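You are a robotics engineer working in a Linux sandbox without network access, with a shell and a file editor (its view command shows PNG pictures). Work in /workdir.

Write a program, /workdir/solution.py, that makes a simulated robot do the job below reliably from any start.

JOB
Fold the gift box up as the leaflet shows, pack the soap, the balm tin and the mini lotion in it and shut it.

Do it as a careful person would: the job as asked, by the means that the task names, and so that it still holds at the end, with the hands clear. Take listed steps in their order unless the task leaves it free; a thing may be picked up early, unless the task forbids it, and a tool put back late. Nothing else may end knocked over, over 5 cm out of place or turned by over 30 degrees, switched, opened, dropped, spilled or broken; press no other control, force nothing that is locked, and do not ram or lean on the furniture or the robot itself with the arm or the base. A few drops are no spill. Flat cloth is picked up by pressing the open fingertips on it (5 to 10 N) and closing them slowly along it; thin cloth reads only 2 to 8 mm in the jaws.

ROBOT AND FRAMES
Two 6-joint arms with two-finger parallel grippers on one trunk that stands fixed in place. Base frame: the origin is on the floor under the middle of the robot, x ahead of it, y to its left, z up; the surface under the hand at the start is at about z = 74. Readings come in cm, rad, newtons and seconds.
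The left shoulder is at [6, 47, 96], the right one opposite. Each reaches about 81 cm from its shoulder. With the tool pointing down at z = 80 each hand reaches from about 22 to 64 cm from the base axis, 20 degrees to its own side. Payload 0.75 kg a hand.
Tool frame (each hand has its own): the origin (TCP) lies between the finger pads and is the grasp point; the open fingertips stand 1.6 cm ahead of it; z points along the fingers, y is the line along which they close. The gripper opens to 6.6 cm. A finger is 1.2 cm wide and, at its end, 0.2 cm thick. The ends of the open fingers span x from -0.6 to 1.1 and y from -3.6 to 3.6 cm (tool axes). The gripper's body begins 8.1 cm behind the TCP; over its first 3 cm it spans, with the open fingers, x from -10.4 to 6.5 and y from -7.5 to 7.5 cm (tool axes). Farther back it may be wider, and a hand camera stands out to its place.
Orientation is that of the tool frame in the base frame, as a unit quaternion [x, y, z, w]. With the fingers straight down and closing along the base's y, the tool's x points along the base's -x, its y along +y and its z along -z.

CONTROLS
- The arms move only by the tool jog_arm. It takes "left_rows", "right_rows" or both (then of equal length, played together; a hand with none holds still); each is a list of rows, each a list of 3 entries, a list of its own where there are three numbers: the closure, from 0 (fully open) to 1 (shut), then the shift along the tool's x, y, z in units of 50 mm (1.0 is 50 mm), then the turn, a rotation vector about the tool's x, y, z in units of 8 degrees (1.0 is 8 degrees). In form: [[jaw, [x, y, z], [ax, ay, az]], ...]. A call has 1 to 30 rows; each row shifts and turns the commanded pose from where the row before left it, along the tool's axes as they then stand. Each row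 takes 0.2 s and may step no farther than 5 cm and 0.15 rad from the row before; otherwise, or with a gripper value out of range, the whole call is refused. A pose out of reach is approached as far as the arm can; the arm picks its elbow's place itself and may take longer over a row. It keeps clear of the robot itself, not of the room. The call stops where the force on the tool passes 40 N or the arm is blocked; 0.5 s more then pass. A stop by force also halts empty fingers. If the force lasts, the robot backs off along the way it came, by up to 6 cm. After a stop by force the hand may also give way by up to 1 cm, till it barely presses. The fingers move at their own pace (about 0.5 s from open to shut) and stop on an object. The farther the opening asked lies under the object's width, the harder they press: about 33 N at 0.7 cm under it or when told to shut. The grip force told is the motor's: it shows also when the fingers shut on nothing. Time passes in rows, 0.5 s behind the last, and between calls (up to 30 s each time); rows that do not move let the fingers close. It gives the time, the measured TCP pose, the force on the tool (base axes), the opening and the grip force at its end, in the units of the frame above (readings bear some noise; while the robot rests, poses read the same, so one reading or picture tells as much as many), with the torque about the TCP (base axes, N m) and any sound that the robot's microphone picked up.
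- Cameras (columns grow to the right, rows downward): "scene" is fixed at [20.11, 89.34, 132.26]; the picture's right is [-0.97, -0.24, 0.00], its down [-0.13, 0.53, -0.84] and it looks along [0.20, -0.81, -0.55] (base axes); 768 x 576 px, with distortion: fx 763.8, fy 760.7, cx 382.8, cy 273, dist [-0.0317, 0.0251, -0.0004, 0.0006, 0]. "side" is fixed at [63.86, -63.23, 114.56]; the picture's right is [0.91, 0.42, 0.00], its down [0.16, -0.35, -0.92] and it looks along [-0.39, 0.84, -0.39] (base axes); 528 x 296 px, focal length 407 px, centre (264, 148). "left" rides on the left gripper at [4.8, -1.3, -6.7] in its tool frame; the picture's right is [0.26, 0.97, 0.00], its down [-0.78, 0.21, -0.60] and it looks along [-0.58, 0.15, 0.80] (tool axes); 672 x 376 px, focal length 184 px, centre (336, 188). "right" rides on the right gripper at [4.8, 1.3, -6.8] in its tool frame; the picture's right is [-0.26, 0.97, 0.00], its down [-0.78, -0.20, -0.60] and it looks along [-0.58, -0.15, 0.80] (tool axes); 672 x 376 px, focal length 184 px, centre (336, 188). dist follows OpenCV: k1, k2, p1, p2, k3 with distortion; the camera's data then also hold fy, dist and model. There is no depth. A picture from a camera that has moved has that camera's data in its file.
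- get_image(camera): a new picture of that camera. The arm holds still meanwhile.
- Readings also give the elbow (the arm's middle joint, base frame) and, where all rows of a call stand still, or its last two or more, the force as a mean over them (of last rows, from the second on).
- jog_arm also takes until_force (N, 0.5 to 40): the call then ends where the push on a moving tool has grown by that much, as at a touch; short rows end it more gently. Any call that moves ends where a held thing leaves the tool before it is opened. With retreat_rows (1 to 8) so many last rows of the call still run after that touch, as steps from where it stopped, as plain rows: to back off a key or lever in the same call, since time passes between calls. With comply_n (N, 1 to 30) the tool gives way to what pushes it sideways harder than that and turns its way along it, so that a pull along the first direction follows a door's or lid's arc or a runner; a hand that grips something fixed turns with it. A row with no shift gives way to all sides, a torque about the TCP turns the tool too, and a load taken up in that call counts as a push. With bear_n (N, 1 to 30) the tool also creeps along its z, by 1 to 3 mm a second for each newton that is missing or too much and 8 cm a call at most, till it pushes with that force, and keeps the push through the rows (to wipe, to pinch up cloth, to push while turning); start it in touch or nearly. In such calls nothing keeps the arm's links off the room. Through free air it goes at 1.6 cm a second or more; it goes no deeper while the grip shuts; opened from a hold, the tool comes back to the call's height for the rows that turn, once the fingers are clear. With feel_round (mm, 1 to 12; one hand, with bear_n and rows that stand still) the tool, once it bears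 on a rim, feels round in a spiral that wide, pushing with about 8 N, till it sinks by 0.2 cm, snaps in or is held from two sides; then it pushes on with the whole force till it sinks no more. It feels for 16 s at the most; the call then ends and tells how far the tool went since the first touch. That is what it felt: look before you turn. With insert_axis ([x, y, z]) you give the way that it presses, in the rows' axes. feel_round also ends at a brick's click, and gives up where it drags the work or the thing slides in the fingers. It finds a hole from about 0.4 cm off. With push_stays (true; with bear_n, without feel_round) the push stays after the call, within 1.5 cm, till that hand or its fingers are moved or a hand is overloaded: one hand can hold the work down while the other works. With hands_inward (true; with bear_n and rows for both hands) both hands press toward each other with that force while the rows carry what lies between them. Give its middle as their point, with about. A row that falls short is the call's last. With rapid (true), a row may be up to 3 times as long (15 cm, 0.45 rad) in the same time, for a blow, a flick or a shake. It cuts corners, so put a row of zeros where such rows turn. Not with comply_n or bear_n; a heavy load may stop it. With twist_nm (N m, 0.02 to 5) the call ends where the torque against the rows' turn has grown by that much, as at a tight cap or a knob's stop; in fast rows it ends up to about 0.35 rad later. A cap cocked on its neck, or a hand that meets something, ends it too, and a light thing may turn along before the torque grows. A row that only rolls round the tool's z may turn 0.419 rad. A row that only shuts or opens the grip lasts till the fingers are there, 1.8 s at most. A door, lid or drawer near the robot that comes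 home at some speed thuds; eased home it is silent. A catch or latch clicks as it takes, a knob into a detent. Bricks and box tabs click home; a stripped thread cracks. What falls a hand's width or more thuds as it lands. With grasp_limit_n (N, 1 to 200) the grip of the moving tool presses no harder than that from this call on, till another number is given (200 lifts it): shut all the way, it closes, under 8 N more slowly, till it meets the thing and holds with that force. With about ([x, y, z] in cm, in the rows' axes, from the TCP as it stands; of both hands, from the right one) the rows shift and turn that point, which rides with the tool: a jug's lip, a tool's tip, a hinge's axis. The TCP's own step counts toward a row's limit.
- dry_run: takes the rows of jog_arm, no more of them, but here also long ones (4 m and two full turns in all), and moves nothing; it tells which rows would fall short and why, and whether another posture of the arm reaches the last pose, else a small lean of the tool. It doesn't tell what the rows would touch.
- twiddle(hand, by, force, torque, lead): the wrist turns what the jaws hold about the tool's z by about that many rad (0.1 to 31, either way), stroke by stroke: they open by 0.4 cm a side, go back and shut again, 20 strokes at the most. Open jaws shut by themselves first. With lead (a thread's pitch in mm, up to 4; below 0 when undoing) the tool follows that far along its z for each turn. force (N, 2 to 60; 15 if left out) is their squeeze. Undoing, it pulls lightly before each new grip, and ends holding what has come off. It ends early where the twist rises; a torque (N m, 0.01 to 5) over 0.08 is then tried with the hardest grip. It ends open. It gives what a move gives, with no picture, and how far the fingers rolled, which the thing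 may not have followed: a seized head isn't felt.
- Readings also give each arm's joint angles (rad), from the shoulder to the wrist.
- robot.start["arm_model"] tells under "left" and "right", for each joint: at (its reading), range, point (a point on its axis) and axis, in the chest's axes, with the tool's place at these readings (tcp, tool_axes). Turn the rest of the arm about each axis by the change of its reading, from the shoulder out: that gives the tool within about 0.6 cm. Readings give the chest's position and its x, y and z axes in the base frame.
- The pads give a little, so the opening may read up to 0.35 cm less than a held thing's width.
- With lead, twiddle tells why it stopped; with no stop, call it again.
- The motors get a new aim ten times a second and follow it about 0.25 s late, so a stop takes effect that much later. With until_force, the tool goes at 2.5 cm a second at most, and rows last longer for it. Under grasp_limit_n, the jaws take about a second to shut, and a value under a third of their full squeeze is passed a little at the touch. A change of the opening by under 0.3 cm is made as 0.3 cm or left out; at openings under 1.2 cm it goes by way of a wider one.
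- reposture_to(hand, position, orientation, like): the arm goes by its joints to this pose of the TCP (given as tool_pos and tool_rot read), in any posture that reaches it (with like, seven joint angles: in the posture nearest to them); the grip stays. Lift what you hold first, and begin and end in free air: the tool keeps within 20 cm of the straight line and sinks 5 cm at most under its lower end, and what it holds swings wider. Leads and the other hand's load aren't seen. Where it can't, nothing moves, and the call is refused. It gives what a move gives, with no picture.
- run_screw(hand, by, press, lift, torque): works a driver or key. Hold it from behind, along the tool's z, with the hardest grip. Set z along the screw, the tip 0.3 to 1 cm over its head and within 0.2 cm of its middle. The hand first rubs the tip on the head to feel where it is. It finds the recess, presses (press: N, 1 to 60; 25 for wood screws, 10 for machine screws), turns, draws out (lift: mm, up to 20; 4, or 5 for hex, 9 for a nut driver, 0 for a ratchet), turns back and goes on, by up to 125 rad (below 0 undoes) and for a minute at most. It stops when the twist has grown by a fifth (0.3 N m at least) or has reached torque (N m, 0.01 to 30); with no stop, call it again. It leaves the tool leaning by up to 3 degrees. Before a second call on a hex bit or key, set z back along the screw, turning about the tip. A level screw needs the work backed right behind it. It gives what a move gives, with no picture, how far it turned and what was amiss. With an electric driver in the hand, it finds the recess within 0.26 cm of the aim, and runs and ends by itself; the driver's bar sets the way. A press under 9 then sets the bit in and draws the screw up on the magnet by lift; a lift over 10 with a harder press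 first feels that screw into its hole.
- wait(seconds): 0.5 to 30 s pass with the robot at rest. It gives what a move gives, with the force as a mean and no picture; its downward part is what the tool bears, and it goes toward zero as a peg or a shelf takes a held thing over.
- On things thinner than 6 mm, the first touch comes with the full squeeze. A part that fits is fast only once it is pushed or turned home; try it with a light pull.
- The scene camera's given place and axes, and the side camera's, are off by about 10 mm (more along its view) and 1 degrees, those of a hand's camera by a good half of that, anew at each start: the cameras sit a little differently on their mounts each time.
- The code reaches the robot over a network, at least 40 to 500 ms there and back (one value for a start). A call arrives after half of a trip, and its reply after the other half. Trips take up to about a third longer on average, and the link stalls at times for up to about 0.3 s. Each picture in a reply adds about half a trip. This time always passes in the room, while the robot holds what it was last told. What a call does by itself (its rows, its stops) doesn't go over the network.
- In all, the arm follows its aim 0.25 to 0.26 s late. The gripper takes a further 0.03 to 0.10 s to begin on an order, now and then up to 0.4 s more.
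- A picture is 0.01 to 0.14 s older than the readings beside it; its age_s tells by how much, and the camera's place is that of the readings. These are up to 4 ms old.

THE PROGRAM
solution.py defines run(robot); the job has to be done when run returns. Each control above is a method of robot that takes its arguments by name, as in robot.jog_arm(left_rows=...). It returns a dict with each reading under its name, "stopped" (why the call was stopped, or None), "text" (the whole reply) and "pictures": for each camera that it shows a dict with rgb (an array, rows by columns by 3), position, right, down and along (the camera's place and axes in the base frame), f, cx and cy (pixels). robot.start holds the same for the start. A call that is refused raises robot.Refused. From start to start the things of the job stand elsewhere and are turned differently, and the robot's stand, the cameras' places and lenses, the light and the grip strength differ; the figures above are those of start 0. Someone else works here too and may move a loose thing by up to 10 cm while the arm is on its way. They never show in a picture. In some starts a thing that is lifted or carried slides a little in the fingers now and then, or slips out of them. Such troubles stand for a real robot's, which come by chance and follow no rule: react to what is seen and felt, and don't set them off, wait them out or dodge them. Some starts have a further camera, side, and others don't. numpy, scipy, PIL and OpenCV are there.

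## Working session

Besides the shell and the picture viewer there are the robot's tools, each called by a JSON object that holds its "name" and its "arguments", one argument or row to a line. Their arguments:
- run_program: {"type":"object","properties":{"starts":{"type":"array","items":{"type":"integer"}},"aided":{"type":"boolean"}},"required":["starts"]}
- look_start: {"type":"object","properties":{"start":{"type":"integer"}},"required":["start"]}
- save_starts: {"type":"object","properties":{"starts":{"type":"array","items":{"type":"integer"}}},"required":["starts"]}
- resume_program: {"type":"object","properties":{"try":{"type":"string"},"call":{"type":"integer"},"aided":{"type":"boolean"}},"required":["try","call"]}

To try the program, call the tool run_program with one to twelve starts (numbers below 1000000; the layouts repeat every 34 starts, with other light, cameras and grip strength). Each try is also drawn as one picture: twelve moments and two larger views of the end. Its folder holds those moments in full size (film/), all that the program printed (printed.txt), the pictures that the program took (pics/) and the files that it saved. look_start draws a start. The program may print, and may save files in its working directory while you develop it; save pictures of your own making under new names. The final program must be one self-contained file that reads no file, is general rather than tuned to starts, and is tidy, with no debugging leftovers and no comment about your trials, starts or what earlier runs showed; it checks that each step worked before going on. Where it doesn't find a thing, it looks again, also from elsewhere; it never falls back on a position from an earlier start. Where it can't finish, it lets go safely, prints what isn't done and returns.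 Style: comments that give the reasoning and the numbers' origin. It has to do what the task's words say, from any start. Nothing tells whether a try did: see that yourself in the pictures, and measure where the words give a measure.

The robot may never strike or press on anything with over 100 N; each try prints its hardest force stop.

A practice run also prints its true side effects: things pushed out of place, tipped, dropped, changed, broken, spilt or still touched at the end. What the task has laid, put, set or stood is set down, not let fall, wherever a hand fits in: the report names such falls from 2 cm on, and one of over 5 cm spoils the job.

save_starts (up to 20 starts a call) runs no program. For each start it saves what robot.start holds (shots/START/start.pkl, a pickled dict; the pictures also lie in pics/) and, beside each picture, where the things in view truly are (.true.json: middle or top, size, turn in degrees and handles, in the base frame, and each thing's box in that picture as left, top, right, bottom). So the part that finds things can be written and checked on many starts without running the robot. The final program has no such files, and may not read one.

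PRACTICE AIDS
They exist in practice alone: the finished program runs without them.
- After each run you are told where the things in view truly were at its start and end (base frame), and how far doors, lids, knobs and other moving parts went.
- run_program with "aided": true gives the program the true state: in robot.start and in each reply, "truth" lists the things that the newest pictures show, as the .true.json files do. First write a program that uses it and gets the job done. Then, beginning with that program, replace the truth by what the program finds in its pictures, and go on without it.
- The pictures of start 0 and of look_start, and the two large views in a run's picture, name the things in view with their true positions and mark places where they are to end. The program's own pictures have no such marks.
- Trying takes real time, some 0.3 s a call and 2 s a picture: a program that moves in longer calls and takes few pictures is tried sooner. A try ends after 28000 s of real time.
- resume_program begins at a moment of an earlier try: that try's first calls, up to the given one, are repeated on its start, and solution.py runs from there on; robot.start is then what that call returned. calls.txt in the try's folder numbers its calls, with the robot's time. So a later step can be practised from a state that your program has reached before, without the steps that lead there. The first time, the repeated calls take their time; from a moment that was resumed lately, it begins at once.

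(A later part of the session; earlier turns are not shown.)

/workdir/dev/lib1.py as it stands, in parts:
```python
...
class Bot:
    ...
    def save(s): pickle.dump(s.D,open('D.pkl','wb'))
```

```bash
cd /workdir && sed -n '/place_blank/,$p' runs/046_start33/log.txt | sed -E 's/<act2//' | cut -c1-190
```

```text
== #38 t=59 place_blank
-- #38 t=59 try: the blank does not slide into reach
#43 drag l -0.3,12.1,0.1 e -0.3,0.1,-0.2 F -3,1,19 w0.00 r -3.1,-14.8,0.1 e -0.1,-0.3,-0.2 F 0,-2,15 w0.00 | 0.0,0.0,0.3   
#44 drag l -0.1,12.2,0.1 e -0.1,0.2,-0.2 F 1,-2,6 w0.00 r -3.1,-14.4,0.3 e -0.1,0.1,0.0 F -4,-6,13 w0.00 | 0.2,-0.2,-2.0   
#45 drag l 0.2,12.1,10.0 e 0.2,0.1,-0.0 F 1,1,-2 w0.00 r -2.9,-14.5,9.8 e 0.1,-0.1,-0.2 F -0,1,-2 w0.00 | 0.3,-0.1,-2.0   
#47 LOOK SL at 41.5,19.3,-0.1   | 0.1,0.0,0.1 
== #47 t=74 raise_sides
-- #47 t=74 try: the far side does not stay folded
#50 hold r -1.2,-6.1,0.2 e -0.2,-0.1,-0.1 F -6,-11,28 w0.00 | 0.1,0.0,0.1   
#54 butt<pry l 13.6,-1.9,-0.2 e -0.3,0.1,-0.1 F -6,4,7 | 0.1,0.0,0.1   
#55 butt<pry l 14.3,-1.7,-0.3 e 0.4,0.3,-0.1 F 3,4,5 w5.04 | -0.0,0.1,0.1   
#56 butt<pry l 13.7,-1.6,-0.3 e 0.6,0.4,-0.3 F 8,2,3 w4.27 | -0.1,0.2,1.1   
#57 pry l 12.9,-0.9,0.8 e -0.0,0.6,-0.8 F 17,0,-3 w4.32 r -1.4,-5.8,0.2 e -0.4,0.2,-0.1 F -7,-3,24 w0.00 | -0.4,0.4,2.1 fs=11  
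#58 pry l 12.6,-0.7,1.6 e -0.0,0.8,-0.7 F 17,-1,-1 w4.30 | -0.5,0.4,3.1 fs=22  
#59 pry l 13.7,-1.7,0.5 e -0.3,-0.1,-0.6 F 5,-2,-2 r -1.4,-5.8,0.2 e -0.4,0.2,-0.0 F -1,-3,23 w0.00 | -0.5,0.4,3.1 fs=7  
#61 LOOK SL at 41.0,19.8,3.1 fs=8  | 0.0,-0.0,-0.1 fs=7
#64 butt<scoop l 14.0,1.1,-0.1 e 0.1,0.1,0.1 F -1,-1,0 | 0.0,-0.0,-0.1 fs=7  
#65 butt<scoop l 14.1,1.4,-0.2 e 0.3,0.4,-0.1 F 6,-1,1 w4.37 | -0.2,0.1,0.9 fs=8  
#66 scoop l 10.5,1.4,3.6 e 0.5,0.4,0.2 F 8,-0,-2 w4.32 | -0.3,0.1,0.9 fs=64  
#68 LOOK SL at 40.7,19.8,4.6 fs=65  | -0.0,0.0,-0.6 fs=64
#69 overbend l 5.5,1.1,2.9 e -0.1,0.1,0.2 F 8,-2,3 w4.39 | -0.0,0.0,0.4 fbe=-8 ffe=-8 fs=139  
#71 overbend l 9.4,0.6,9.0 e -0.2,0.1,-0.0 F 0,-0,-2 w4.27 | -0.2,0.1,0.4 fs=84  
#73 LOOK SL at 40.6,19.9,5.3 fs=86  | -0.1,0.1,-0.3 fs=84
-- #73 t=138 try: the near side does not stay folded
#76 butt<pry l -13.7,-2.9,-0.1 e 0.2,0.1,0.1 F -2,4,7 | -0.1,0.1,-0.3 fs=84  
#77 butt<pry l -14.0,-2.9,-0.2 e -0.2,0.1,-0.1 F -8,1,1 w5.02 | 0.1,0.1,-0.3 fs=84  
#78 pry l -12.8,-2.8,1.8 e 0.2,0.2,0.2 F -9,-2,-2 w5.02 r -1.0,-6.3,0.1 e -0.4,0.3,-0.1 F 5,-0,22 w0.00 | 0.2,0.1,-1.3 fs=84 ns=23  
#79 pry l -13.7,-2.5,0.9 e 0.4,0.4,0.3 F 1,-1,-2 r -1.0,-6.2,0.2 e -0.4,0.4,-0.1 F -0,0,26 w0.00 | 0.3,0.1,-1.3 fs=84 ns=6  
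#81 LOOK SL at 40.8,19.7,4.3 ns=4  | 0.1,0.2,-0.3 fs=84 ns=6
#84 butt<scoop l -13.8,2.1,-0.1 e 0.0,0.1,0.0 F -6,12,17 | 0.1,0.2,-0.3 fs=84 ns=6  
#85 butt<scoop l -14.2,2.0,-0.3 e -0.3,-0.0,-0.2 F -11,8,14 w4.63 | 0.1,0.2,-0.3 fs=84 ns=6  
#86 scoop l -10.4,1.7,3.5 e -0.4,-0.3,0.0 F -5,1,-1 w4.58 | 0.2,0.1,-0.3 fs=84 ns=66  
#88 LOOK SL at 41.0,19.7,3.9 ns=67  | -0.0,0.1,0.1 fs=84 ns=67
#89 overbend l -5.7,1.8,2.5 e -0.1,-0.2,-0.2 F -7,2,9 w4.58 | -0.0,0.1,0.1 fs=84 nbe=-9 nfe=-9 ns=140  
#91 overbend l -9.6,1.3,8.8 e -0.2,-0.2,-0.2 F -1,1,-3 w4.54 | 0.1,0.1,-0.9 fs=84 nbe=-8 nfe=-8 ns=85  
#93 LOOK SL at 41.1,19.7,3.5 ns=85  | 0.0,0.1,-0.5 fs=84 nbe=-8 nfe=-8 ns=85
== #93 t=190 fold_ears
-- #93 t=190 try: the far back ear does not stay folded
#97 hold r -0.1,-15.5,0.2 e -0.1,-0.1,-0.1 F -6,-5,21 w0.00 | 0.0,0.2,-0.5 fs=84 nbe=-8 nfe=-8 ns=85  
#101 bend l 9.0,10.8,2.8 e -0.1,-0.3,0.0 F 0,-1,1 w4.03 | 0.1,0.2,-0.5 fs=84 nbe=-8 nfe=-8 ns=85?  
#102 bend l 9.1,11.3,2.5 e 0.0,0.2,-0.3 F 1,-1,2 w0.19 | 0.0,0.2,0.5 fs=82 nbe=-8? nfe=-8 ns=85  
#103 bend l 6.9,3.1,3.0 e 0.1,0.4,-0.1 F -4,4,0 w0.19 | 0.0,0.3,0.5 fbe=150 fs=81 nbe=-8? nfe=-8 ns=85  
#105 bend l 6.3,6.7,9.0 e 0.1,0.0,-0.0 F 0,-1,-1 w2.28 | 0.0,0.3,0.5 fbe=87 fs=82 nbe=-8 nfe=-8 ns=85?  
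#107 LOOK SL at 41.2,20.0,3.8 fbe=87  | -0.1,0.1,0.2 fbe=87 fs=82 nbe=-8 nfe=-8 ns=85?
-- #107 t=231 try: the near back ear does not stay folded
#110 bend l -9.4,11.1,2.8 e 0.1,0.0,0.1 F -0,-1,2 w3.96 | 0.0,0.1,0.2 fbe=87 fs=82? nbe=-8 nfe=-8 ns=85  
#111 bend l -9.5,11.2,2.5 e -0.0,0.1,-0.3 F -2,-0,-0 w0.19 | 0.0,0.1,0.2 fbe=87 fs=82? nbe=-6 nfe=-8 ns=82  
#112 bend l -6.6,2.4,3.2 e 0.2,-0.2,0.0 F 0,-0,-1 w0.19 | -0.1,0.1,0.2 fbe=87 fs=82 nbe=149 nfe=-8 ns=81  
#114 bend l -6.2,6.8,9.1 e 0.0,0.1,0.1 F -0,-0,-3 w2.28 | -0.1,0.1,0.2 fbe=87 fs=82? nbe=86 nfe=-8 ns=82  
#116 LOOK SL at 41.1,19.9,4.0 nbe=87  | 0.0,0.1,0.0 fbe=87 fs=82? nbe=86 nfe=-8 ns=82
-- #116 t=254 try: the near front ear does not stay folded
#119 bend l -9.9,-11.0,2.9 e -0.2,-0.0,0.2 F -2,2,1 w3.96 | 0.0,0.1,0.0 fbe=87 fs=82 nbe=86 nfe=-8 ns=82  
#120 bend l -9.6,-11.1,2.7 e 0.1,-0.1,-0.0 F -0,3,0 w0.19 | 0.0,0.1,0.0 fbe=87 fs=82 nbe=86 nfe=-9 ns=81  
#121 bend l -6.6,-2.6,3.0 e 0.2,0.1,-0.1 F 2,-1,-2 w0.19 | 0.0,0.1,0.0 fbe=87 fs=82 nbe=86 nfe=150 ns=81  
#123 bend l -6.0,-6.6,8.8 e 0.2,0.1,-0.2 F 0,0,-2 w2.28 | 0.0,0.1,0.0 fbe=87 fs=82 nbe=86 nfe=87 ns=81  
#125 LOOK Sl! at 41.1,20.0,3.9 nfe=42 OFF nfe-45 | 0.0,0.1,0.1 fbe=87 fs=82 nbe=86 nfe=87 ns=81
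-- #125 t=277 try: the near front ear does not stay folded
#128 bend l -6.0,-9.9,3.4 e 0.0,-0.0,0.2 F -2,3,1 w3.96 | 0.0,0.1,0.1 fbe=87 fs=82 nbe=86 nfe=87 ns=81  
#129 bend l -5.9,-10.1,3.1 e 0.1,-0.2,-0.1 F 0,1,1 w0.00 | 0.0,0.1,0.1 fbe=87 fs=82 nbe=86 nfe=87 ns=81  
#130 bend l -6.6,-3.0,3.4 e 0.2,-0.3,0.2 F 1,-3,-1 w0.00 | 0.0,0.1,0.1 fbe=87 fs=82 nbe=86 nfe=155 ns=75  
#132 bend l -6.2,-6.8,9.0 e -0.0,-0.1,-0.0 F -0,0,-3 w2.26 | 0.0,0.1,0.1 fbe=87 fs=82 nbe=86 nfe=92 ns=76  
#134 LOOK SL at 41.1,19.9,4.0 nfe=42 OFF nfe-50 | 0.0,0.1,0.0 fbe=87 fs=82 nbe=86 nfe=92 ns=76
-- #134 t=298 try: the near front ear does not stay folded
#137 bend l -6.3,-10.2,3.4 e -0.3,-0.3,0.2 F -2,3,1 w3.96 | 0.0,0.1,0.0 fbe=87 fs=82 nbe=86 nfe=92 ns=76  
#138 bend l -5.7,-10.3,3.4 e 0.4,-0.4,0.2 F 0,-0,1 w0.00 | 0.0,0.1,0.0 fbe=87 fs=82 nbe=86 nfe=92 ns=76  
#139 bend l -6.6,-2.7,3.2 e 0.2,-0.1,0.1 F 2,-3,-1 w0.00 | 0.0,0.1,0.0 fbe=87 fs=82 nbe=86 nfe=152 ns=69  
#141 bend l -6.1,-6.5,8.8 e 0.1,0.2,-0.2 F 1,-0,-2 w2.30 | 0.0,0.1,0.0 fbe=87 fs=82 nbe=86 nfe=92 ns=74  
#143 LOOK SL at 41.1,20.0,4.0 nfe=42 OFF nfe-50 | 0.0,0.1,0.0 fbe=87 fs=82 nbe=86 nfe=92 ns=74
-- #143 t=319 try: the near front ear does not stay folded
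#146 bend l -6.2,-10.1,3.4 e -0.2,-0.2,0.2 F -2,2,-0 w4.01 | 0.0,0.1,0.0 fbe=87 fs=82 nbe=86 nfe=92 ns=74  
#147 bend l -5.9,-10.0,3.1 e 0.2,-0.1,-0.1 F -3,2,1 w0.00 | 0.0,0.1,0.0 fbe=87 fs=82 nbe=86 nfe=92 ns=74  
#148 bend l -6.8,-2.7,3.2 e 0.0,-0.0,0.0 F 1,-4,-2 w0.00 | 0.0,0.1,0.0 fbe=87 fs=82 nbe=86 nfe=153 ns=68  
#150 bend l -6.1,-6.6,9.0 e 0.1,0.1,-0.0 F 2,-1,-3 w2.30 | 0.0,0.1,0.0 fbe=87 fs=82 nbe=86 nfe=92 ns=73  
#152 LOOK SL at 41.1,20.0,4.0 nfe=43 OFF nfe-49 | -0.0,0.1,-0.0 fbe=87 fs=82 nbe=86 nfe=92 ns=73
STOPPED fold_ears Stuck('the near front ear does not stay folded') ['fold_ear:1117', 'fold:887', '_repeat:1600', 'repeat:882']
#153 let_go<run l -6.1,-6.7,9.1 e 0.0,-0.1,0.1 F 0,-0,0 w3.84 | -0.0,0.1,-0.0 fbe=87 fs=82 nbe=86 nfe=92 ns=73  
#154 let_go<run l -7.7,-6.4,19.7 e -0.0,0.1,-0.3 F 1,-1,-2 w3.84 | -0.0,0.1,-0.0 fbe=87 fs=82 nbe=86 nfe=92 ns=73  
#155 let_go<run r -0.1,-15.5,0.4 e 0.0,0.1,0.3 F -1,-2,-1 w1.51 | 0.1,0.1,-0.0 fbe=87 fs=82 nbe=86 nfe=92 ns=73  
#156 let_go<run r 0.3,-18.2,11.9 e 0.4,-0.3,-0.1 F -0,0,-2 w2.62 | 0.1,0.1,-0.0 fbe=87 fs=82 nbe=86 nfe=92 ns=73  
```

```bash
cd /workdir && ls runs/046_start33/pics | tail -22 | tr '\n' ' '; for s in 23 8; do echo "--- $s"; sed -n '/place_blank/,$p' runs/046_start$s/log.txt | grep -E "LOOK|BUMP|^--|^==" | sed -E 's/<act2//; s/does not stay folded//' | cut -c1-150; done
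```

```text
128_left.json 128_left.png 137_scene.json 137_scene.png 138_left.json 138_left.png 147_scene.json 147_scene.png 148_left.json 148_left.png 157_scene.json 157_scene.png 158_left.json 158_left.png 167_scene.json 167_scene.png 168_left.json 168_left.png 177_scene.json 177_scene.png 178_left.json 178_left.png --- 23
== #38 t=62 place_blank
-- #38 t=62 try: the blank does not slide into reach
#47 LOOK SL at 41.0,21.9,-0.9   | 0.1,-0.0,-0.1 
== #47 t=77 raise_sides
-- #47 t=77 try: the far side 
#60 LOOK SL at 40.4,22.4,2.8 fs=8  | -0.0,-0.0,0.2 fs=7
#67 LOOK SL at 40.2,22.4,3.9 fs=67  | -0.1,-0.0,0.1 fs=66
#72 LOOK SL at 40.0,22.5,4.6 fs=87  | -0.0,-0.1,-0.6 fbe=-8 ffe=-8 fs=85
-- #72 t=139 try: the near side 
#81 LOOK SL at 40.2,22.5,4.5 ns=2 OFF ns-5 | -0.1,-0.0,-0.5 fbe=-8 ffe=-8 fs=85 ns=7
#88 LOOK SL at 40.5,22.4,3.6 ns=68  | -0.1,-0.1,-0.6 fbe=-8? ffe=-8 fs=85 ns=68
#93 LOOK SL at 40.6,22.4,3.1 ns=88  | -0.1,-0.1,-0.1 fbe=-8 ffe=-8 fs=85 ns=84
== #93 t=195 fold_ears
-- #93 t=195 try: the far back ear 
#107 LOOK SL at 40.6,22.5,3.0 fbe=88  | 0.0,-0.1,0.0 fbe=87 ffe=-8 fs=82 ns=84?
-- #107 t=237 try: the near back ear 
#116 LOOK SL at 40.6,22.5,3.1 nbe=87  | 0.1,-0.0,-0.1 fbe=87 ffe=-8 fs=82? nbe=87 ns=82
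-- #116 t=260 try: the near front ear 
#125 LOOK SL at 40.4,22.5,3.6 nfe=88  | 0.0,-0.1,-0.6 fbe=87 ffe=-8 fs=82 nbe=87 nfe=87 ns=82
-- #125 t=283 try: the far front ear 
#134 LOOK SL at 40.2,22.5,4.4 ffe=87  | 0.0,-0.0,-0.4 fbe=87 ffe=86 fs=82 nbe=87 nfe=87 ns=82
== #134 t=309 crease_front
-- #134 t=309 try: the front wall 
#152 LOOK SL at 38.4,12.8,14.1 fw=34  | -0.0,-0.1,-0.1 fbe=87 ffe=85 fs=82 fw=31 nbe=86 nfe=86 ns=84
== #152 t=350 roll_front
-- #152 t=350 try: the front wall 
#165 act2<roll_front r 0.9,-4.8,5.6 e 0.9,-0.4,3.8 F 1,2,4 w3.98 | 0.3,0.0,0.9 fbe=87 ffe=107 fs=84 fw=92 iw=13 nbe=86 nfe=107 ns=84 wt=69 stopped in 
#172 LOOK SL at 37.5,17.0,13.9 fw=76 OFF fw+24 wt-38 iw-5 | 0.1,-0.1,0.1 fbe=86 ffe=86 fs=84 fw=52 iw=5 nbe=86 nfe=87 ns=84 wt=38
--- 8
== #38 t=61 place_blank
-- #38 t=61 try: the blank does not slide into reach
#47 LOOK SL at 43.9,21.9,12.7   | -0.0,-0.0,0.3 
-- #47 t=75 try: the blank does not slide into reach
#56 LOOK SL at 42.7,21.6,7.7   | -0.1,-0.1,0.3 
-- #56 t=86 try: the blank does not slide into reach
#65 LOOK SL at 42.2,21.8,5.3   | 0.0,-0.1,0.7 
-- #65 t=97 try: the blank does not slide into reach
#74 LOOK SL at 41.8,21.6,3.7   | 0.0,-0.1,0.3 
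== #74 t=107 raise_sides
-- #74 t=107 try: the far side 
#87 LOOK SL at 41.2,21.8,7.8 fs=9  | -0.0,0.0,0.2 fs=8
#94 LOOK SL at 41.0,21.9,8.7 fs=67  | -0.1,-0.1,0.3 fs=66
#99 LOOK SL at 40.9,21.9,9.2 fs=85  | -0.1,-0.1,-0.2 fs=84
-- #99 t=168 try: the near side 
#109 LOOK SL at 41.3,21.8,8.0 ns=6  | -0.0,-0.1,-0.0 fs=84 ns=6
#116 LOOK SL at 41.7,21.7,7.3 ns=65  | 0.1,-0.1,-0.3 fs=84 ns=65
#121 LOOK SL at 41.8,21.7,6.7 ns=90 OFF ns+5 nfe+8 nbe+9 | 0.1,-0.1,0.3 fs=84 nbe=-8 nfe=-8 ns=85
== #121 t=222 fold_ears
-- #121 t=222 try: the far back ear 
#135 LOOK SL at 41.9,21.9,6.7 fbe=87 OFF nfe+7 nbe+10 | -0.0,-0.1,0.3 fbe=87 fs=83 nbe=-8 nfe=-8 ns=85?
-- #135 t=263 try: the near back ear 
#144 LOOK SL at 41.9,21.8,6.9 nbe=86 OFF nfe+7 | -0.1,-0.0,0.1 fbe=87 fs=83? nbe=86 nfe=-7 ns=82
-- #144 t=286 try: the near front ear 
#153 LOOK SL at 42.0,21.8,6.9 nfe=90 OFF ns-5 | -0.2,0.0,0.1 fbe=87 fs=82 nbe=86 nfe=87 ns=82
-- #153 t=309 try: the far front ear 
#162 LOOK SL at 42.1,21.9,6.7 ffe=88 OFF ns-5 | -0.2,-0.1,0.3 fbe=87 ffe=86 fs=82 nbe=86 nfe=87 ns=82
== #162 t=334 crease_front
-- #162 t=334 try: the front wall 
#180 LOOK SL at 38.7,12.7,13.3 fw=32 OFF ns-8 | -0.0,0.1,0.7 fbe=87 ffe=85 fs=82 fw=33 nbe=86 nfe=86 ns=85
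== #180 t=374 roll_front
-- #180 t=374 try: the front wall 
#217 LOOK s!l!SL at 34.5,11.4,10.9 fw=43 OFF iw+27 | -0.1,-0.3,0.1 fbe=86 ffe=86 fs=85 fw=51? iw=71 nbe=86 nfe=87? ns=86 wt=34?
```

```bash
cd /workdir && for s in 23 8; do echo "--- $s"; sed -n '/== .* crease_front/,$p' runs/046_start$s/log.txt | sed -E 's/<act2//; s/act2<//; s/(fbe|nbe|fs|ns)=8[0-9]\?? //g' | cut -c1-170; done; python3 -c "
from PIL import Image
a=Image.open('runs/046_start33/pics/147_scene.png').crop((150,150,650,450)).resize((1000,600)); b=Image.open('runs/046_start33/pics/148_left.png').resize((1008,564))
c=Image.new('RGB',(1008,1164)); c.paste(a,(0,0)); c.paste(b,(0,600)); c.save('/tmp/v.png')"
```

```text
--- 23
== #134 t=309 crease_front
-- #134 t=309 try: the front wall does not stay folded
#139 hold r 5.1,-15.4,0.1 e -0.4,-0.1,-0.2 F -3,-5,21 w0.00 | 0.0,-0.0,-0.4 ffe=86 nfe=87  
#142 pinch l -8.7,-0.1,2.0 e 0.2,-0.1,0.1 F 0,-1,1 w0.20 | -0.1,-0.0,-0.4 ffe=86 nfe=87  
#143 swing l -8.8,-6.3,7.3 e 0.1,0.4,0.1 F -4,6,2 w0.20 | 0.2,-4.4,0.6 T69 ffe=85 fw=65 nfe=87 wt=3  
#145 swing l -8.8,-2.1,5.7 e 0.1,0.2,0.0 F 2,-3,-3 w0.20 | 0.0,-1.0,0.6 T31 ffe=85 fw=26 iw=3 nfe=86  
#146 crease_front r 4.8,-18.0,9.9 e -0.7,-0.0,-1.1 F 5,5,-1 w0.00 | 0.0,-0.8,1.6 T31 ffe=85 fw=30 nfe=86  
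#147 swing l -8.9,-0.1,2.1 e -0.0,-0.1,0.2 F -1,-0,5 w0.20 | -0.3,-0.1,-0.4 T1 ffe=85 fw=31 nfe=86  
#148 crease_front r -7.0,-30.1,13.3 e -0.4,0.0,-0.7 F 2,3,-2 w0.00 | -0.3,-0.1,-0.4 T1 ffe=85 fw=31 nfe=86  
#149 slide l -8.7,0.0,2.1 e 0.2,0.0,0.2 F 0,3,2 w0.20 | -0.1,0.2,1.0 ffe=85 fw=31 nfe=86  
#150 crease_front l -9.0,0.1,9.0 e -0.1,0.1,0.0 F 1,1,-2 w3.30 | -0.1,0.2,1.0 ffe=85 fw=31 nfe=86  
#152 LOOK SL at 38.4,12.8,14.1 fw=34  | -0.0,-0.1,-0.1 ffe=85 fw=31 nfe=86 ns=84
== #152 t=350 roll_front
-- #152 t=350 try: the front wall does not stay folded
#155 hold l 0.1,4.5,0.0 e 0.1,0.2,-0.2 F -2,8,25 w0.00 | -0.0,-0.2,-0.1 ffe=85 fw=31 nfe=86  
#158 roll_front r 0.2,-14.5,3.7 e 0.2,-0.2,0.1 F -3,-3,2 w0.00 | 0.1,-0.2,-0.1 ffe=85 fw=34 nfe=86  
#159 roll_front r 0.1,-10.6,6.1 e 0.1,0.1,0.1 F 0,-1,-3 w0.00 | 0.1,-0.2,-0.1 ffe=85 fw=59 iw=3 nfe=86 wt=4  
#160 roll_front r 0.1,-8.0,7.5 e 0.1,0.0,-0.1 F -5,-4,1 w2.22 | 0.1,-0.2,-0.1 ffe=88 fw=82 iw=3 nfe=88 wt=4  
#161 roll_front r 0.1,-6.3,7.6 e 0.1,-0.4,-0.4 F -3,-6,1 w3.59 | 0.1,-0.2,-0.1 ffe=97 fw=91 iw=7 nfe=100 wt=10  
#162 roll_front r 0.6,-5.4,6.6 e 0.6,-0.7,-0.0 F -3,-6,9 w4.27 | 0.1,-0.2,-0.1 ffe=109 fw=93 iw=11 nfe=117 wt=34  
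#163 roll_front r 0.6,-4.9,5.7 e 0.6,-0.6,0.8 F -9,-11,18 w4.84 | 0.1,-0.2,-0.1 ffe=106 fw=92 iw=12 nfe=107 wt=64  
#164 roll_front r 0.7,-4.7,5.6 e 0.7,-0.7,2.1 F -17,-17,27 w4.33 | 0.1,-0.1,-0.1 ffe=107 fw=92 iw=16 nfe=107 wt=65  
#165 roll_front r 0.9,-4.8,5.6 e 0.9,-0.4,3.8 F 1,2,4 w3.98 | 0.3,0.0,0.9 ffe=107 fw=92 iw=13 nfe=107 wt=69 stopped in row 5 (right hand): the force on the tool passed it
#166 let_go<roll_front l 0.3,4.4,0.2 e 0.0,-0.2,0.3 F -0,-1,-2 w1.54 | 0.4,0.1,0.9 ffe=104 fw=91 iw=11 nfe=105 wt=68  
#167 let_go<roll_front l -0.2,7.0,20.2 e -0.6,-0.3,0.2 F 0,0,-2 w2.64 | 0.4,0.1,0.9 ffe=100 fw=90 iw=11 nfe=101 wt=68  
#168 let_go<roll_front r 1.2,-4.7,6.6 e 0.3,0.1,1.0 F -1,-0,0 w5.19 | 0.2,1.6,0.9 ffe=89 fw=86 iw=7 nfe=89 wt=52  
#169 let_go<roll_front r -1.1,-6.8,13.2 e 0.4,-0.0,1.2 F -0,0,-2 w5.19 | -0.8,4.1,-0.1 ffe=86 fw=52 iw=5 nfe=87 wt=38  
#172 LOOK SL at 37.5,17.0,13.9 fw=76 OFF fw+24 wt-38 iw-5 | 0.1,-0.1,0.1 ffe=86 fw=52 iw=5 nfe=87 wt=38
STOPPED roll_front Stuck('the front wall does not stay folded') ['roll_front:1191', 'fold:887', '_repeat:1600', 'repeat:882']
#173 let_go<run l 0.3,7.9,25.8 e -0.0,0.0,0.1 F 0,0,0 | 0.1,-0.1,0.1 ffe=86 fw=52 iw=5 nfe=87 wt=38  
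#174 let_go<run l 0.3,7.9,25.8 e -0.0,-0.0,0.1 F 1,-0,-0 | 0.1,-0.1,0.1 ffe=86 fw=52 iw=5 nfe=87 wt=38  
#175 let_go<run r -1.2,-11.1,13.5 e 0.0,-0.0,0.2 F -1,0,-2 | 0.1,-0.1,0.1 ffe=86 fw=52 iw=5 nfe=87 wt=38  
#176 let_go<run r -1.1,-11.1,13.6 e 0.0,0.0,0.3 F 0,0,-2 | 0.1,-0.1,0.1 ffe=86 fw=52 iw=5 nfe=87 wt=38  
--- 8
== #162 t=334 crease_front
-- #162 t=334 try: the front wall does not stay folded
#167 hold r 5.3,-15.3,0.2 e -0.2,0.0,-0.1 F -6,-7,19 w0.00 | -0.1,0.0,0.3 ffe=86 nfe=87  
#170 pinch l -8.8,-0.1,1.8 e 0.1,-0.1,-0.1 F -1,-1,0 w0.20 | -0.1,0.0,0.3 ffe=86 nfe=87  
#171 swing l -8.8,-6.3,7.2 e 0.1,0.4,-0.0 F -2,5,3 w0.20 | 0.3,-4.6,0.3 T71 ffe=85 fw=67 nfe=87  
#173 swing l -8.8,-2.2,5.5 e 0.1,0.1,-0.2 F 4,-3,-4 w0.20 | -0.2,-1.1,1.3 T33 ffe=85 fw=30 nfe=86  
#174 crease_front r 5.5,-18.0,10.8 e 0.0,0.0,-0.2 F 6,5,-0 w0.00 | -0.2,-1.0,1.3 T33 ffe=85 fw=33 nfe=86  
#175 swing l -8.7,-0.0,2.0 e 0.2,-0.0,0.1 F -0,-0,6 w0.20 | 0.0,0.0,0.3 T1 ffe=85 fw=33 nfe=86  
#176 crease_front r -9.4,-28.9,13.9 e 0.1,0.1,-0.1 F 3,3,-0 w0.00 | 0.0,0.0,0.3 T1 ffe=85 fw=33 nfe=86  
#177 slide l -8.4,0.1,1.9 e 0.5,0.1,0.0 F -1,3,4 w0.20 | 0.2,0.3,0.0 ffe=85 fw=33 nfe=86  
#178 crease_front l -8.7,0.3,8.7 e 0.2,0.3,-0.3 F 1,0,-1 w3.28 | 0.2,0.3,1.0 ffe=85 fw=33 nfe=86  
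#180 LOOK SL at 38.7,12.7,13.3 fw=32 OFF ns-8 | -0.0,0.1,0.7 ffe=85 fw=33 nfe=86 ns=85
== #180 t=374 roll_front
-- #180 t=374 try: the front wall does not stay folded
#183 hold l 0.1,4.5,0.0 e 0.1,0.2,-0.2 F -2,6,21 w0.00 | -0.0,0.0,0.7 ffe=85 fw=33 nfe=86  
#186 roll_front r -0.1,-14.3,3.6 e -0.1,-0.0,-0.0 F -3,-2,2 w0.00 | -0.0,0.0,0.7 ffe=85 fw=35 nfe=86  
#187 roll_front r -0.2,-10.4,6.1 e -0.2,0.3,0.1 F -0,-0,-3 w0.00 | -0.0,0.0,0.7 ffe=85 fw=60 iw=3 nfe=86 wt=3  
#188 roll_front r -0.3,-7.8,7.7 e -0.3,0.2,0.1 F -4,-4,1 w2.18 | 0.1,0.0,0.7 ffe=88 fw=83 iw=3 nfe=89 wt=3  
#189 roll_front r -0.2,-6.2,7.5 e -0.2,-0.3,-0.5 F -3,-6,1 w3.59 | 0.1,0.0,0.7 ffe=96 fw=91 iw=7 nfe=101 wt=10  
#190 roll_front r 0.1,-5.0,6.5 e 0.1,-0.3,-0.1 F -2,-4,7 w4.41 | 0.1,0.0,0.7 ffe=103 fw=92 iw=12 nfe=113 wt=44  
#191 roll_front r 0.1,-4.7,5.5 e 0.1,-0.4,0.6 F -9,-11,19 w4.68 | 0.1,0.0,0.7 ffe=97 fw=92 iw=50 nfe=103 wt=43  
#192 roll_front r -0.2,-5.1,2.3 e -0.2,-1.1,-1.2 F -2,-2,5 w4.41 | 0.1,0.0,0.7 ffe=90 fw=89 iw=99 nfe=90 wt=61  
#193 roll_front r -0.2,-5.7,0.5 e -0.2,-1.3,-1.3 F -4,-3,4 w3.55 | 0.1,0.0,0.7 ffe=90 fw=90 iw=114 nfe=90 wt=62  
#194 roll_front r -0.2,-6.2,0.5 e -0.2,-1.2,-1.2 F -5,-3,-2 w2.54 | 0.1,0.0,-0.3 ffe=90 fw=90 iw=117 nfe=90 wt=62  
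#195 roll_front r -0.5,-6.9,0.7 e -0.5,-0.8,-1.0 F -5,-8,-0 w0.86 | -0.1,-0.4,-0.3 T1 ffe=90 fw=90 iw=119 nfe=90 wt=61  
#196 rock r -0.5,-6.8,0.7 e -0.5,-0.2,-1.1 F 10,10,-5 w0.86 | -0.1,-0.4,-0.3 ffe=90 fw=90 iw=120 nfe=90 wt=60  
#197 rock r -0.7,-7.0,0.6 e -0.7,-0.5,-1.2 F -4,-5,16 w0.94 | -0.2,-0.5,-1.3 ffe=90 fw=90 iw=118 nfe=90 wt=61  
#198 rock r -0.6,-6.9,0.6 e -0.6,-0.4,-1.2 F 11,12,6 w0.90 | -0.2,-0.5,-1.3 ffe=90 fw=90 iw=119 nfe=90 wt=61  
#199 rock r -0.7,-7.1,0.4 e -0.7,-0.5,-1.4 F -5,-5,16 w0.94 | -0.2,-0.5,-1.3 ffe=90 fw=90 iw=118 nfe=90 wt=62  
#200 rock r -0.8,-7.0,0.3 e -0.8,-0.4,-1.5 F 11,13,6 w0.90 | -0.2,-0.5,-1.3 ffe=90 fw=90 iw=118 nfe=90 wt=61  
#201 rock r -0.8,-7.0,0.5 e -0.8,-0.4,-1.3 F -5,-6,16 w0.97 | -0.3,-0.5,-1.3 ffe=90 fw=91 iw=118 nfe=90 wt=61  
#202 rock r -0.8,-6.9,0.4 e -0.8,-0.4,-1.4 F 11,11,5 w0.90 | -0.3,-0.5,-1.3 ffe=90 fw=90 iw=119 nfe=90 wt=60  
#203 rock r -0.8,-7.1,0.4 e -0.8,-0.5,-1.4 F -5,-5,16 w0.97 | -0.3,-0.5,-1.3 ffe=90 fw=91 iw=119 nfe=90 wt=60  
#204 rock r -0.8,-7.0,0.3 e -0.8,-0.5,-1.5 F 11,11,5 w0.90 | -0.3,-0.5,-1.3 ffe=90 fw=90 iw=120 nfe=90 wt=60  
#205 rock r -0.8,-7.1,0.4 e -0.8,-0.5,-1.4 F -4,-6,17 w0.94 | -0.3,-0.6,-1.3 ffe=90 fw=90 iw=119 nfe=90 wt=60  
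#206 roll_front l -0.4,3.7,11.8 e -0.4,-0.1,-0.2 F -0,-0,-3 w0.00 r -2.7,-7.0,8.3 e -0.4,-0.2,-0.7 F 2,1,-2 w2.42 | -1.9,-2.1,-1.3 T11 ffe=90 fw=89 iw=111 nfe=90 wt=48  
#210 let_go<look l -0.7,11.7,24.6 e -0.0,0.1,0.0 F 0,-0,0 | -1.9,-2.0,-1.3 T12 ffe=90 fw=89 iw=111 nfe=90 wt=48  
#211 let_go<look l -0.7,11.7,24.6 e -0.0,0.1,0.0 F -1,-0,-0 | -1.9,-2.0,-1.3 T12 ffe=90 fw=89 iw=111 nfe=90 wt=48  
#212 let_go<look r -3.0,-6.9,8.4 e -0.4,0.1,-0.1 F 1,1,0 w3.94 | -2.0,-2.8,-1.3 T12 ffe=89 fw=82 iw=90 nfe=89 wt=39  
#213 let_go<look r -5.2,-7.3,12.5 e -0.4,-0.2,-0.5 F 4,5,0 w3.90 | -4.4,-1.6,-2.3 ffe=86 fw=51 iw=71 nfe=87 wt=34  
#217 LOOK s!l!SL at 34.5,11.4,10.9 fw=43 OFF iw+27 | -0.1,-0.3,0.1 ffe=86 fw=51? iw=71 nfe=87? wt=34?
STOPPED roll_front Stuck('the front wall does not stay folded') ['roll_front:1191', 'fold:887', '_repeat:1600', 'repeat:882']
#218 let_go<run l 4.0,12.4,25.1 e 0.1,-0.0,0.1 F 0,-0,1 | -0.1,-0.3,0.1 ffe=86 fw=51? iw=71 nfe=87? wt=34?  
#219 let_go<run l 4.0,12.4,25.1 e 0.1,-0.0,0.1 F 0,0,1 | -0.1,-0.3,0.1 ffe=86 fw=51? iw=71 nfe=87? wt=34?  
#220 let_go<run r -9.1,-32.2,24.3 e -0.0,-0.1,0.0 F 0,0,0 w5.38 | -0.1,-0.3,0.1 ffe=86 fw=51? iw=71 nfe=87? wt=34?  
#221 let_go<run r -9.1,-32.2,24.3 e -0.0,-0.1,0.0 F -0,1,1 w5.38 | -0.1,-0.3,0.1 ffe=86 fw=51? iw=71 nfe=87? wt=34?  
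```

View /tmp/v.png

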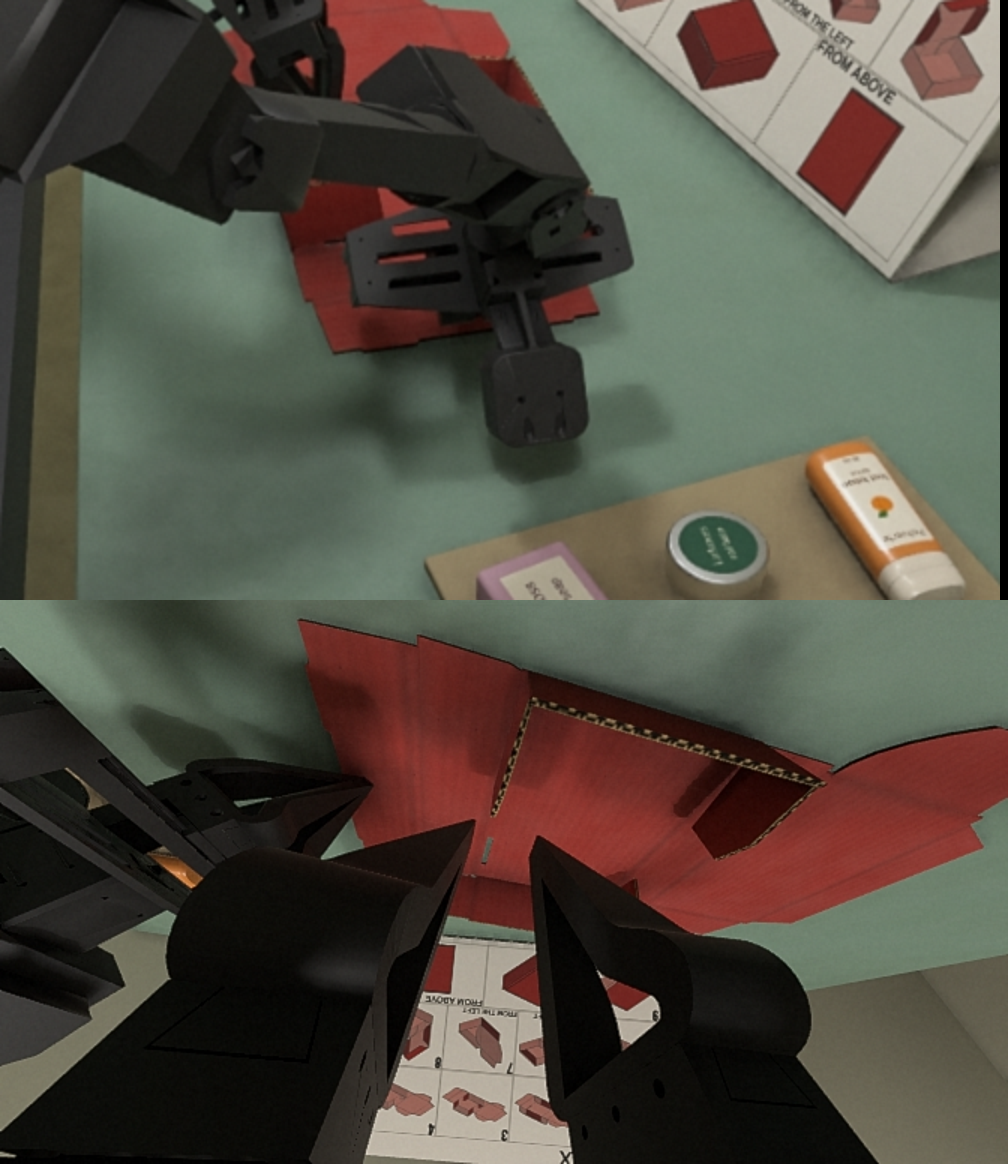

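```bash
cd /workdir && sed -n '80,112p' dev/p7.py; for r in 038 039 040 041; do echo "-- $r"; grep -E "roll|rock|click|tuck" runs/${r}_start33/log.txt | sed -E 's/(fbe|nbe|fs|ns)=[89][0-9]\?? //g' | cut -c1-170 | head -24; done
```

```text
        s.go('tilt'); s.dwell(6)
        for a in np.linspace(top,36,7)[1:]: swing(a)
        s.go('half'); x=s.at(s.R)[0]; s.up(s.R,3); s.to(s.R,(x,-18,11)); s.go('flap')
        for a in np.linspace(36,0,7)[1:]: swing(a)
        s.go('down')
    def carry(s,A,x,y,yaw):
        q=s.at(A); R=s.B.T@A.goal[1]; s.c=V(x,y,TABLE); s.B=rz(yaw); s.to(A,q,R,step=1.5); s.go('carry'); s.W.moved(1,3,s.c,yaw)
        s.to(A,q,jaw=.5,n=3); s.to(A,q+R[:,2]*-5); s.up(A,9); s.go('free')
    ROLL=((-14.3,3.6,46,0,1.2,.1),(-10.7,6,46,0,2.4,1.1),(-8,7.6,45,2.2,3.5,.7),(-5.9,8,33,3.6,3,-2),(-4.7,6.6,22,4.4,1.2,-5.6),(-4.3,4.9,13,4.8,.4,-7.7),(-4,3.5,5,4.4,-2.8,-7.2),(-4.4,1.8,0,3.6,-6.1,-4.5))
    def roll(s):
        A=s.R
        def key(y,z,lam,w,fy=0,fz=0):
            R=rot(EX,lam)@rot(EY,-np.interp(lam,(10,45),(27,10)))@frame(-EZ,-EX)
            return dict(q=(0,y,z),R=R,P=V(.25,np.sign(R[1,1])*w/2,1.6),F=(0,fy,fz),jaw=1-w/6.6)
        k=key(-18,3.6,46,0); s.over(A,(0,-18.5,7),k['R'],k['P'],k['jaw']); s.to(A,**k); s.go(learn=True)
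        for i,k in enumerate(s.ROLL): s.to(A,**key(*k),n=5); s.go(f'K{i+1}')
        s.to(A,**key(-5,1.7,-5,2.4,-6,-2),n=5); s.to(A,(0,-6.1,1.7),P=TIP,jaw=1,n=4); s.go('K10'); clicks=0
        for lam,fz in((5,0),(-5,-12),(13,0),(-5,-12),(13,0),(-6,-18)):
            k=key(-6.56+max(0,A.w-.95)/2,1.8,lam,0); s.to(A,k['q'],k['R'],TIP,F=EZ*fz,n=5); s.go(f'lam{lam}'); clicks+=s.last['text'].count('click')
            if clicks>=2: break
        s.to(A,s.at(A),key(0,0,3,0)['R'],n=3); s.go('level')
    def lid_up(s,tilt=20):
        A=s.R; q=s.at(A); R=s.B.T@A.goal[1]; o=V(0,-7.03,0); back=V(0,6.9,.135); L=s.L; H=lean(0,45,x=EY)
        def pose(t,b,r=19,**k):
            Q=rot(EX,t); s.to(A,o+Q@(q-o),Q@R,**k); return o+Q@(back+rot(EX,b)@V(0,r,-.14)-o)
        s.up(L,9); L.travel(s.c+s.B@V(0,30,14),s.B@H,TIP,1); s.go(learn=True)
        s.to(L,(0,32,8)); pose(tilt,0); s.go('tilted'); s.to(L,(0,25,8)); s.go('under')
        for t,b in((tilt,5),(tilt,15),(tilt,25),(15,40),(8,57),(0,75),(0,87),(0,99)): s.to(L,pose(t,b,n=3),n=3,F=rot(EX,t+b)@EZ)
        s.go('up'); s.dwell(8)
        for b in range(90,39,-10): s.to(L,pose(0,b,n=2),n=2)
        s.to(L,(0,26,16)); s.to(L,(0,26,24)); s.go('rest')
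    def lid(s,more=0):
        b,a=s.W.angle('back wall')+more,s.W.angle('lid'); Q=rot(EX,a+b); return V(0,6.9,.135)+rot(EX,b)@EY*4.81,Q@EY,Q@EZ
-- 038
-- 039
-- 040
#188 lam-5 r 0.3,-6.9,1.9 e 0.3,-0.3,0.2 F -5,-10,1 w0.9 | 0.4,-0.2,0.7 ffe=90 fw=90 iw=99 nfe=90 wt=81 ['heard: click, click']
-- 041
#188 lam-6 r 0.1,-6.9,1.8 e 0.1,-0.5,-0.0 F -3,-8,20 w0.9 | 0.2,-0.2,-0.3 ffe=90 fw=90 iw=100 nfe=90 wt=81 ['heard: click, click']
```

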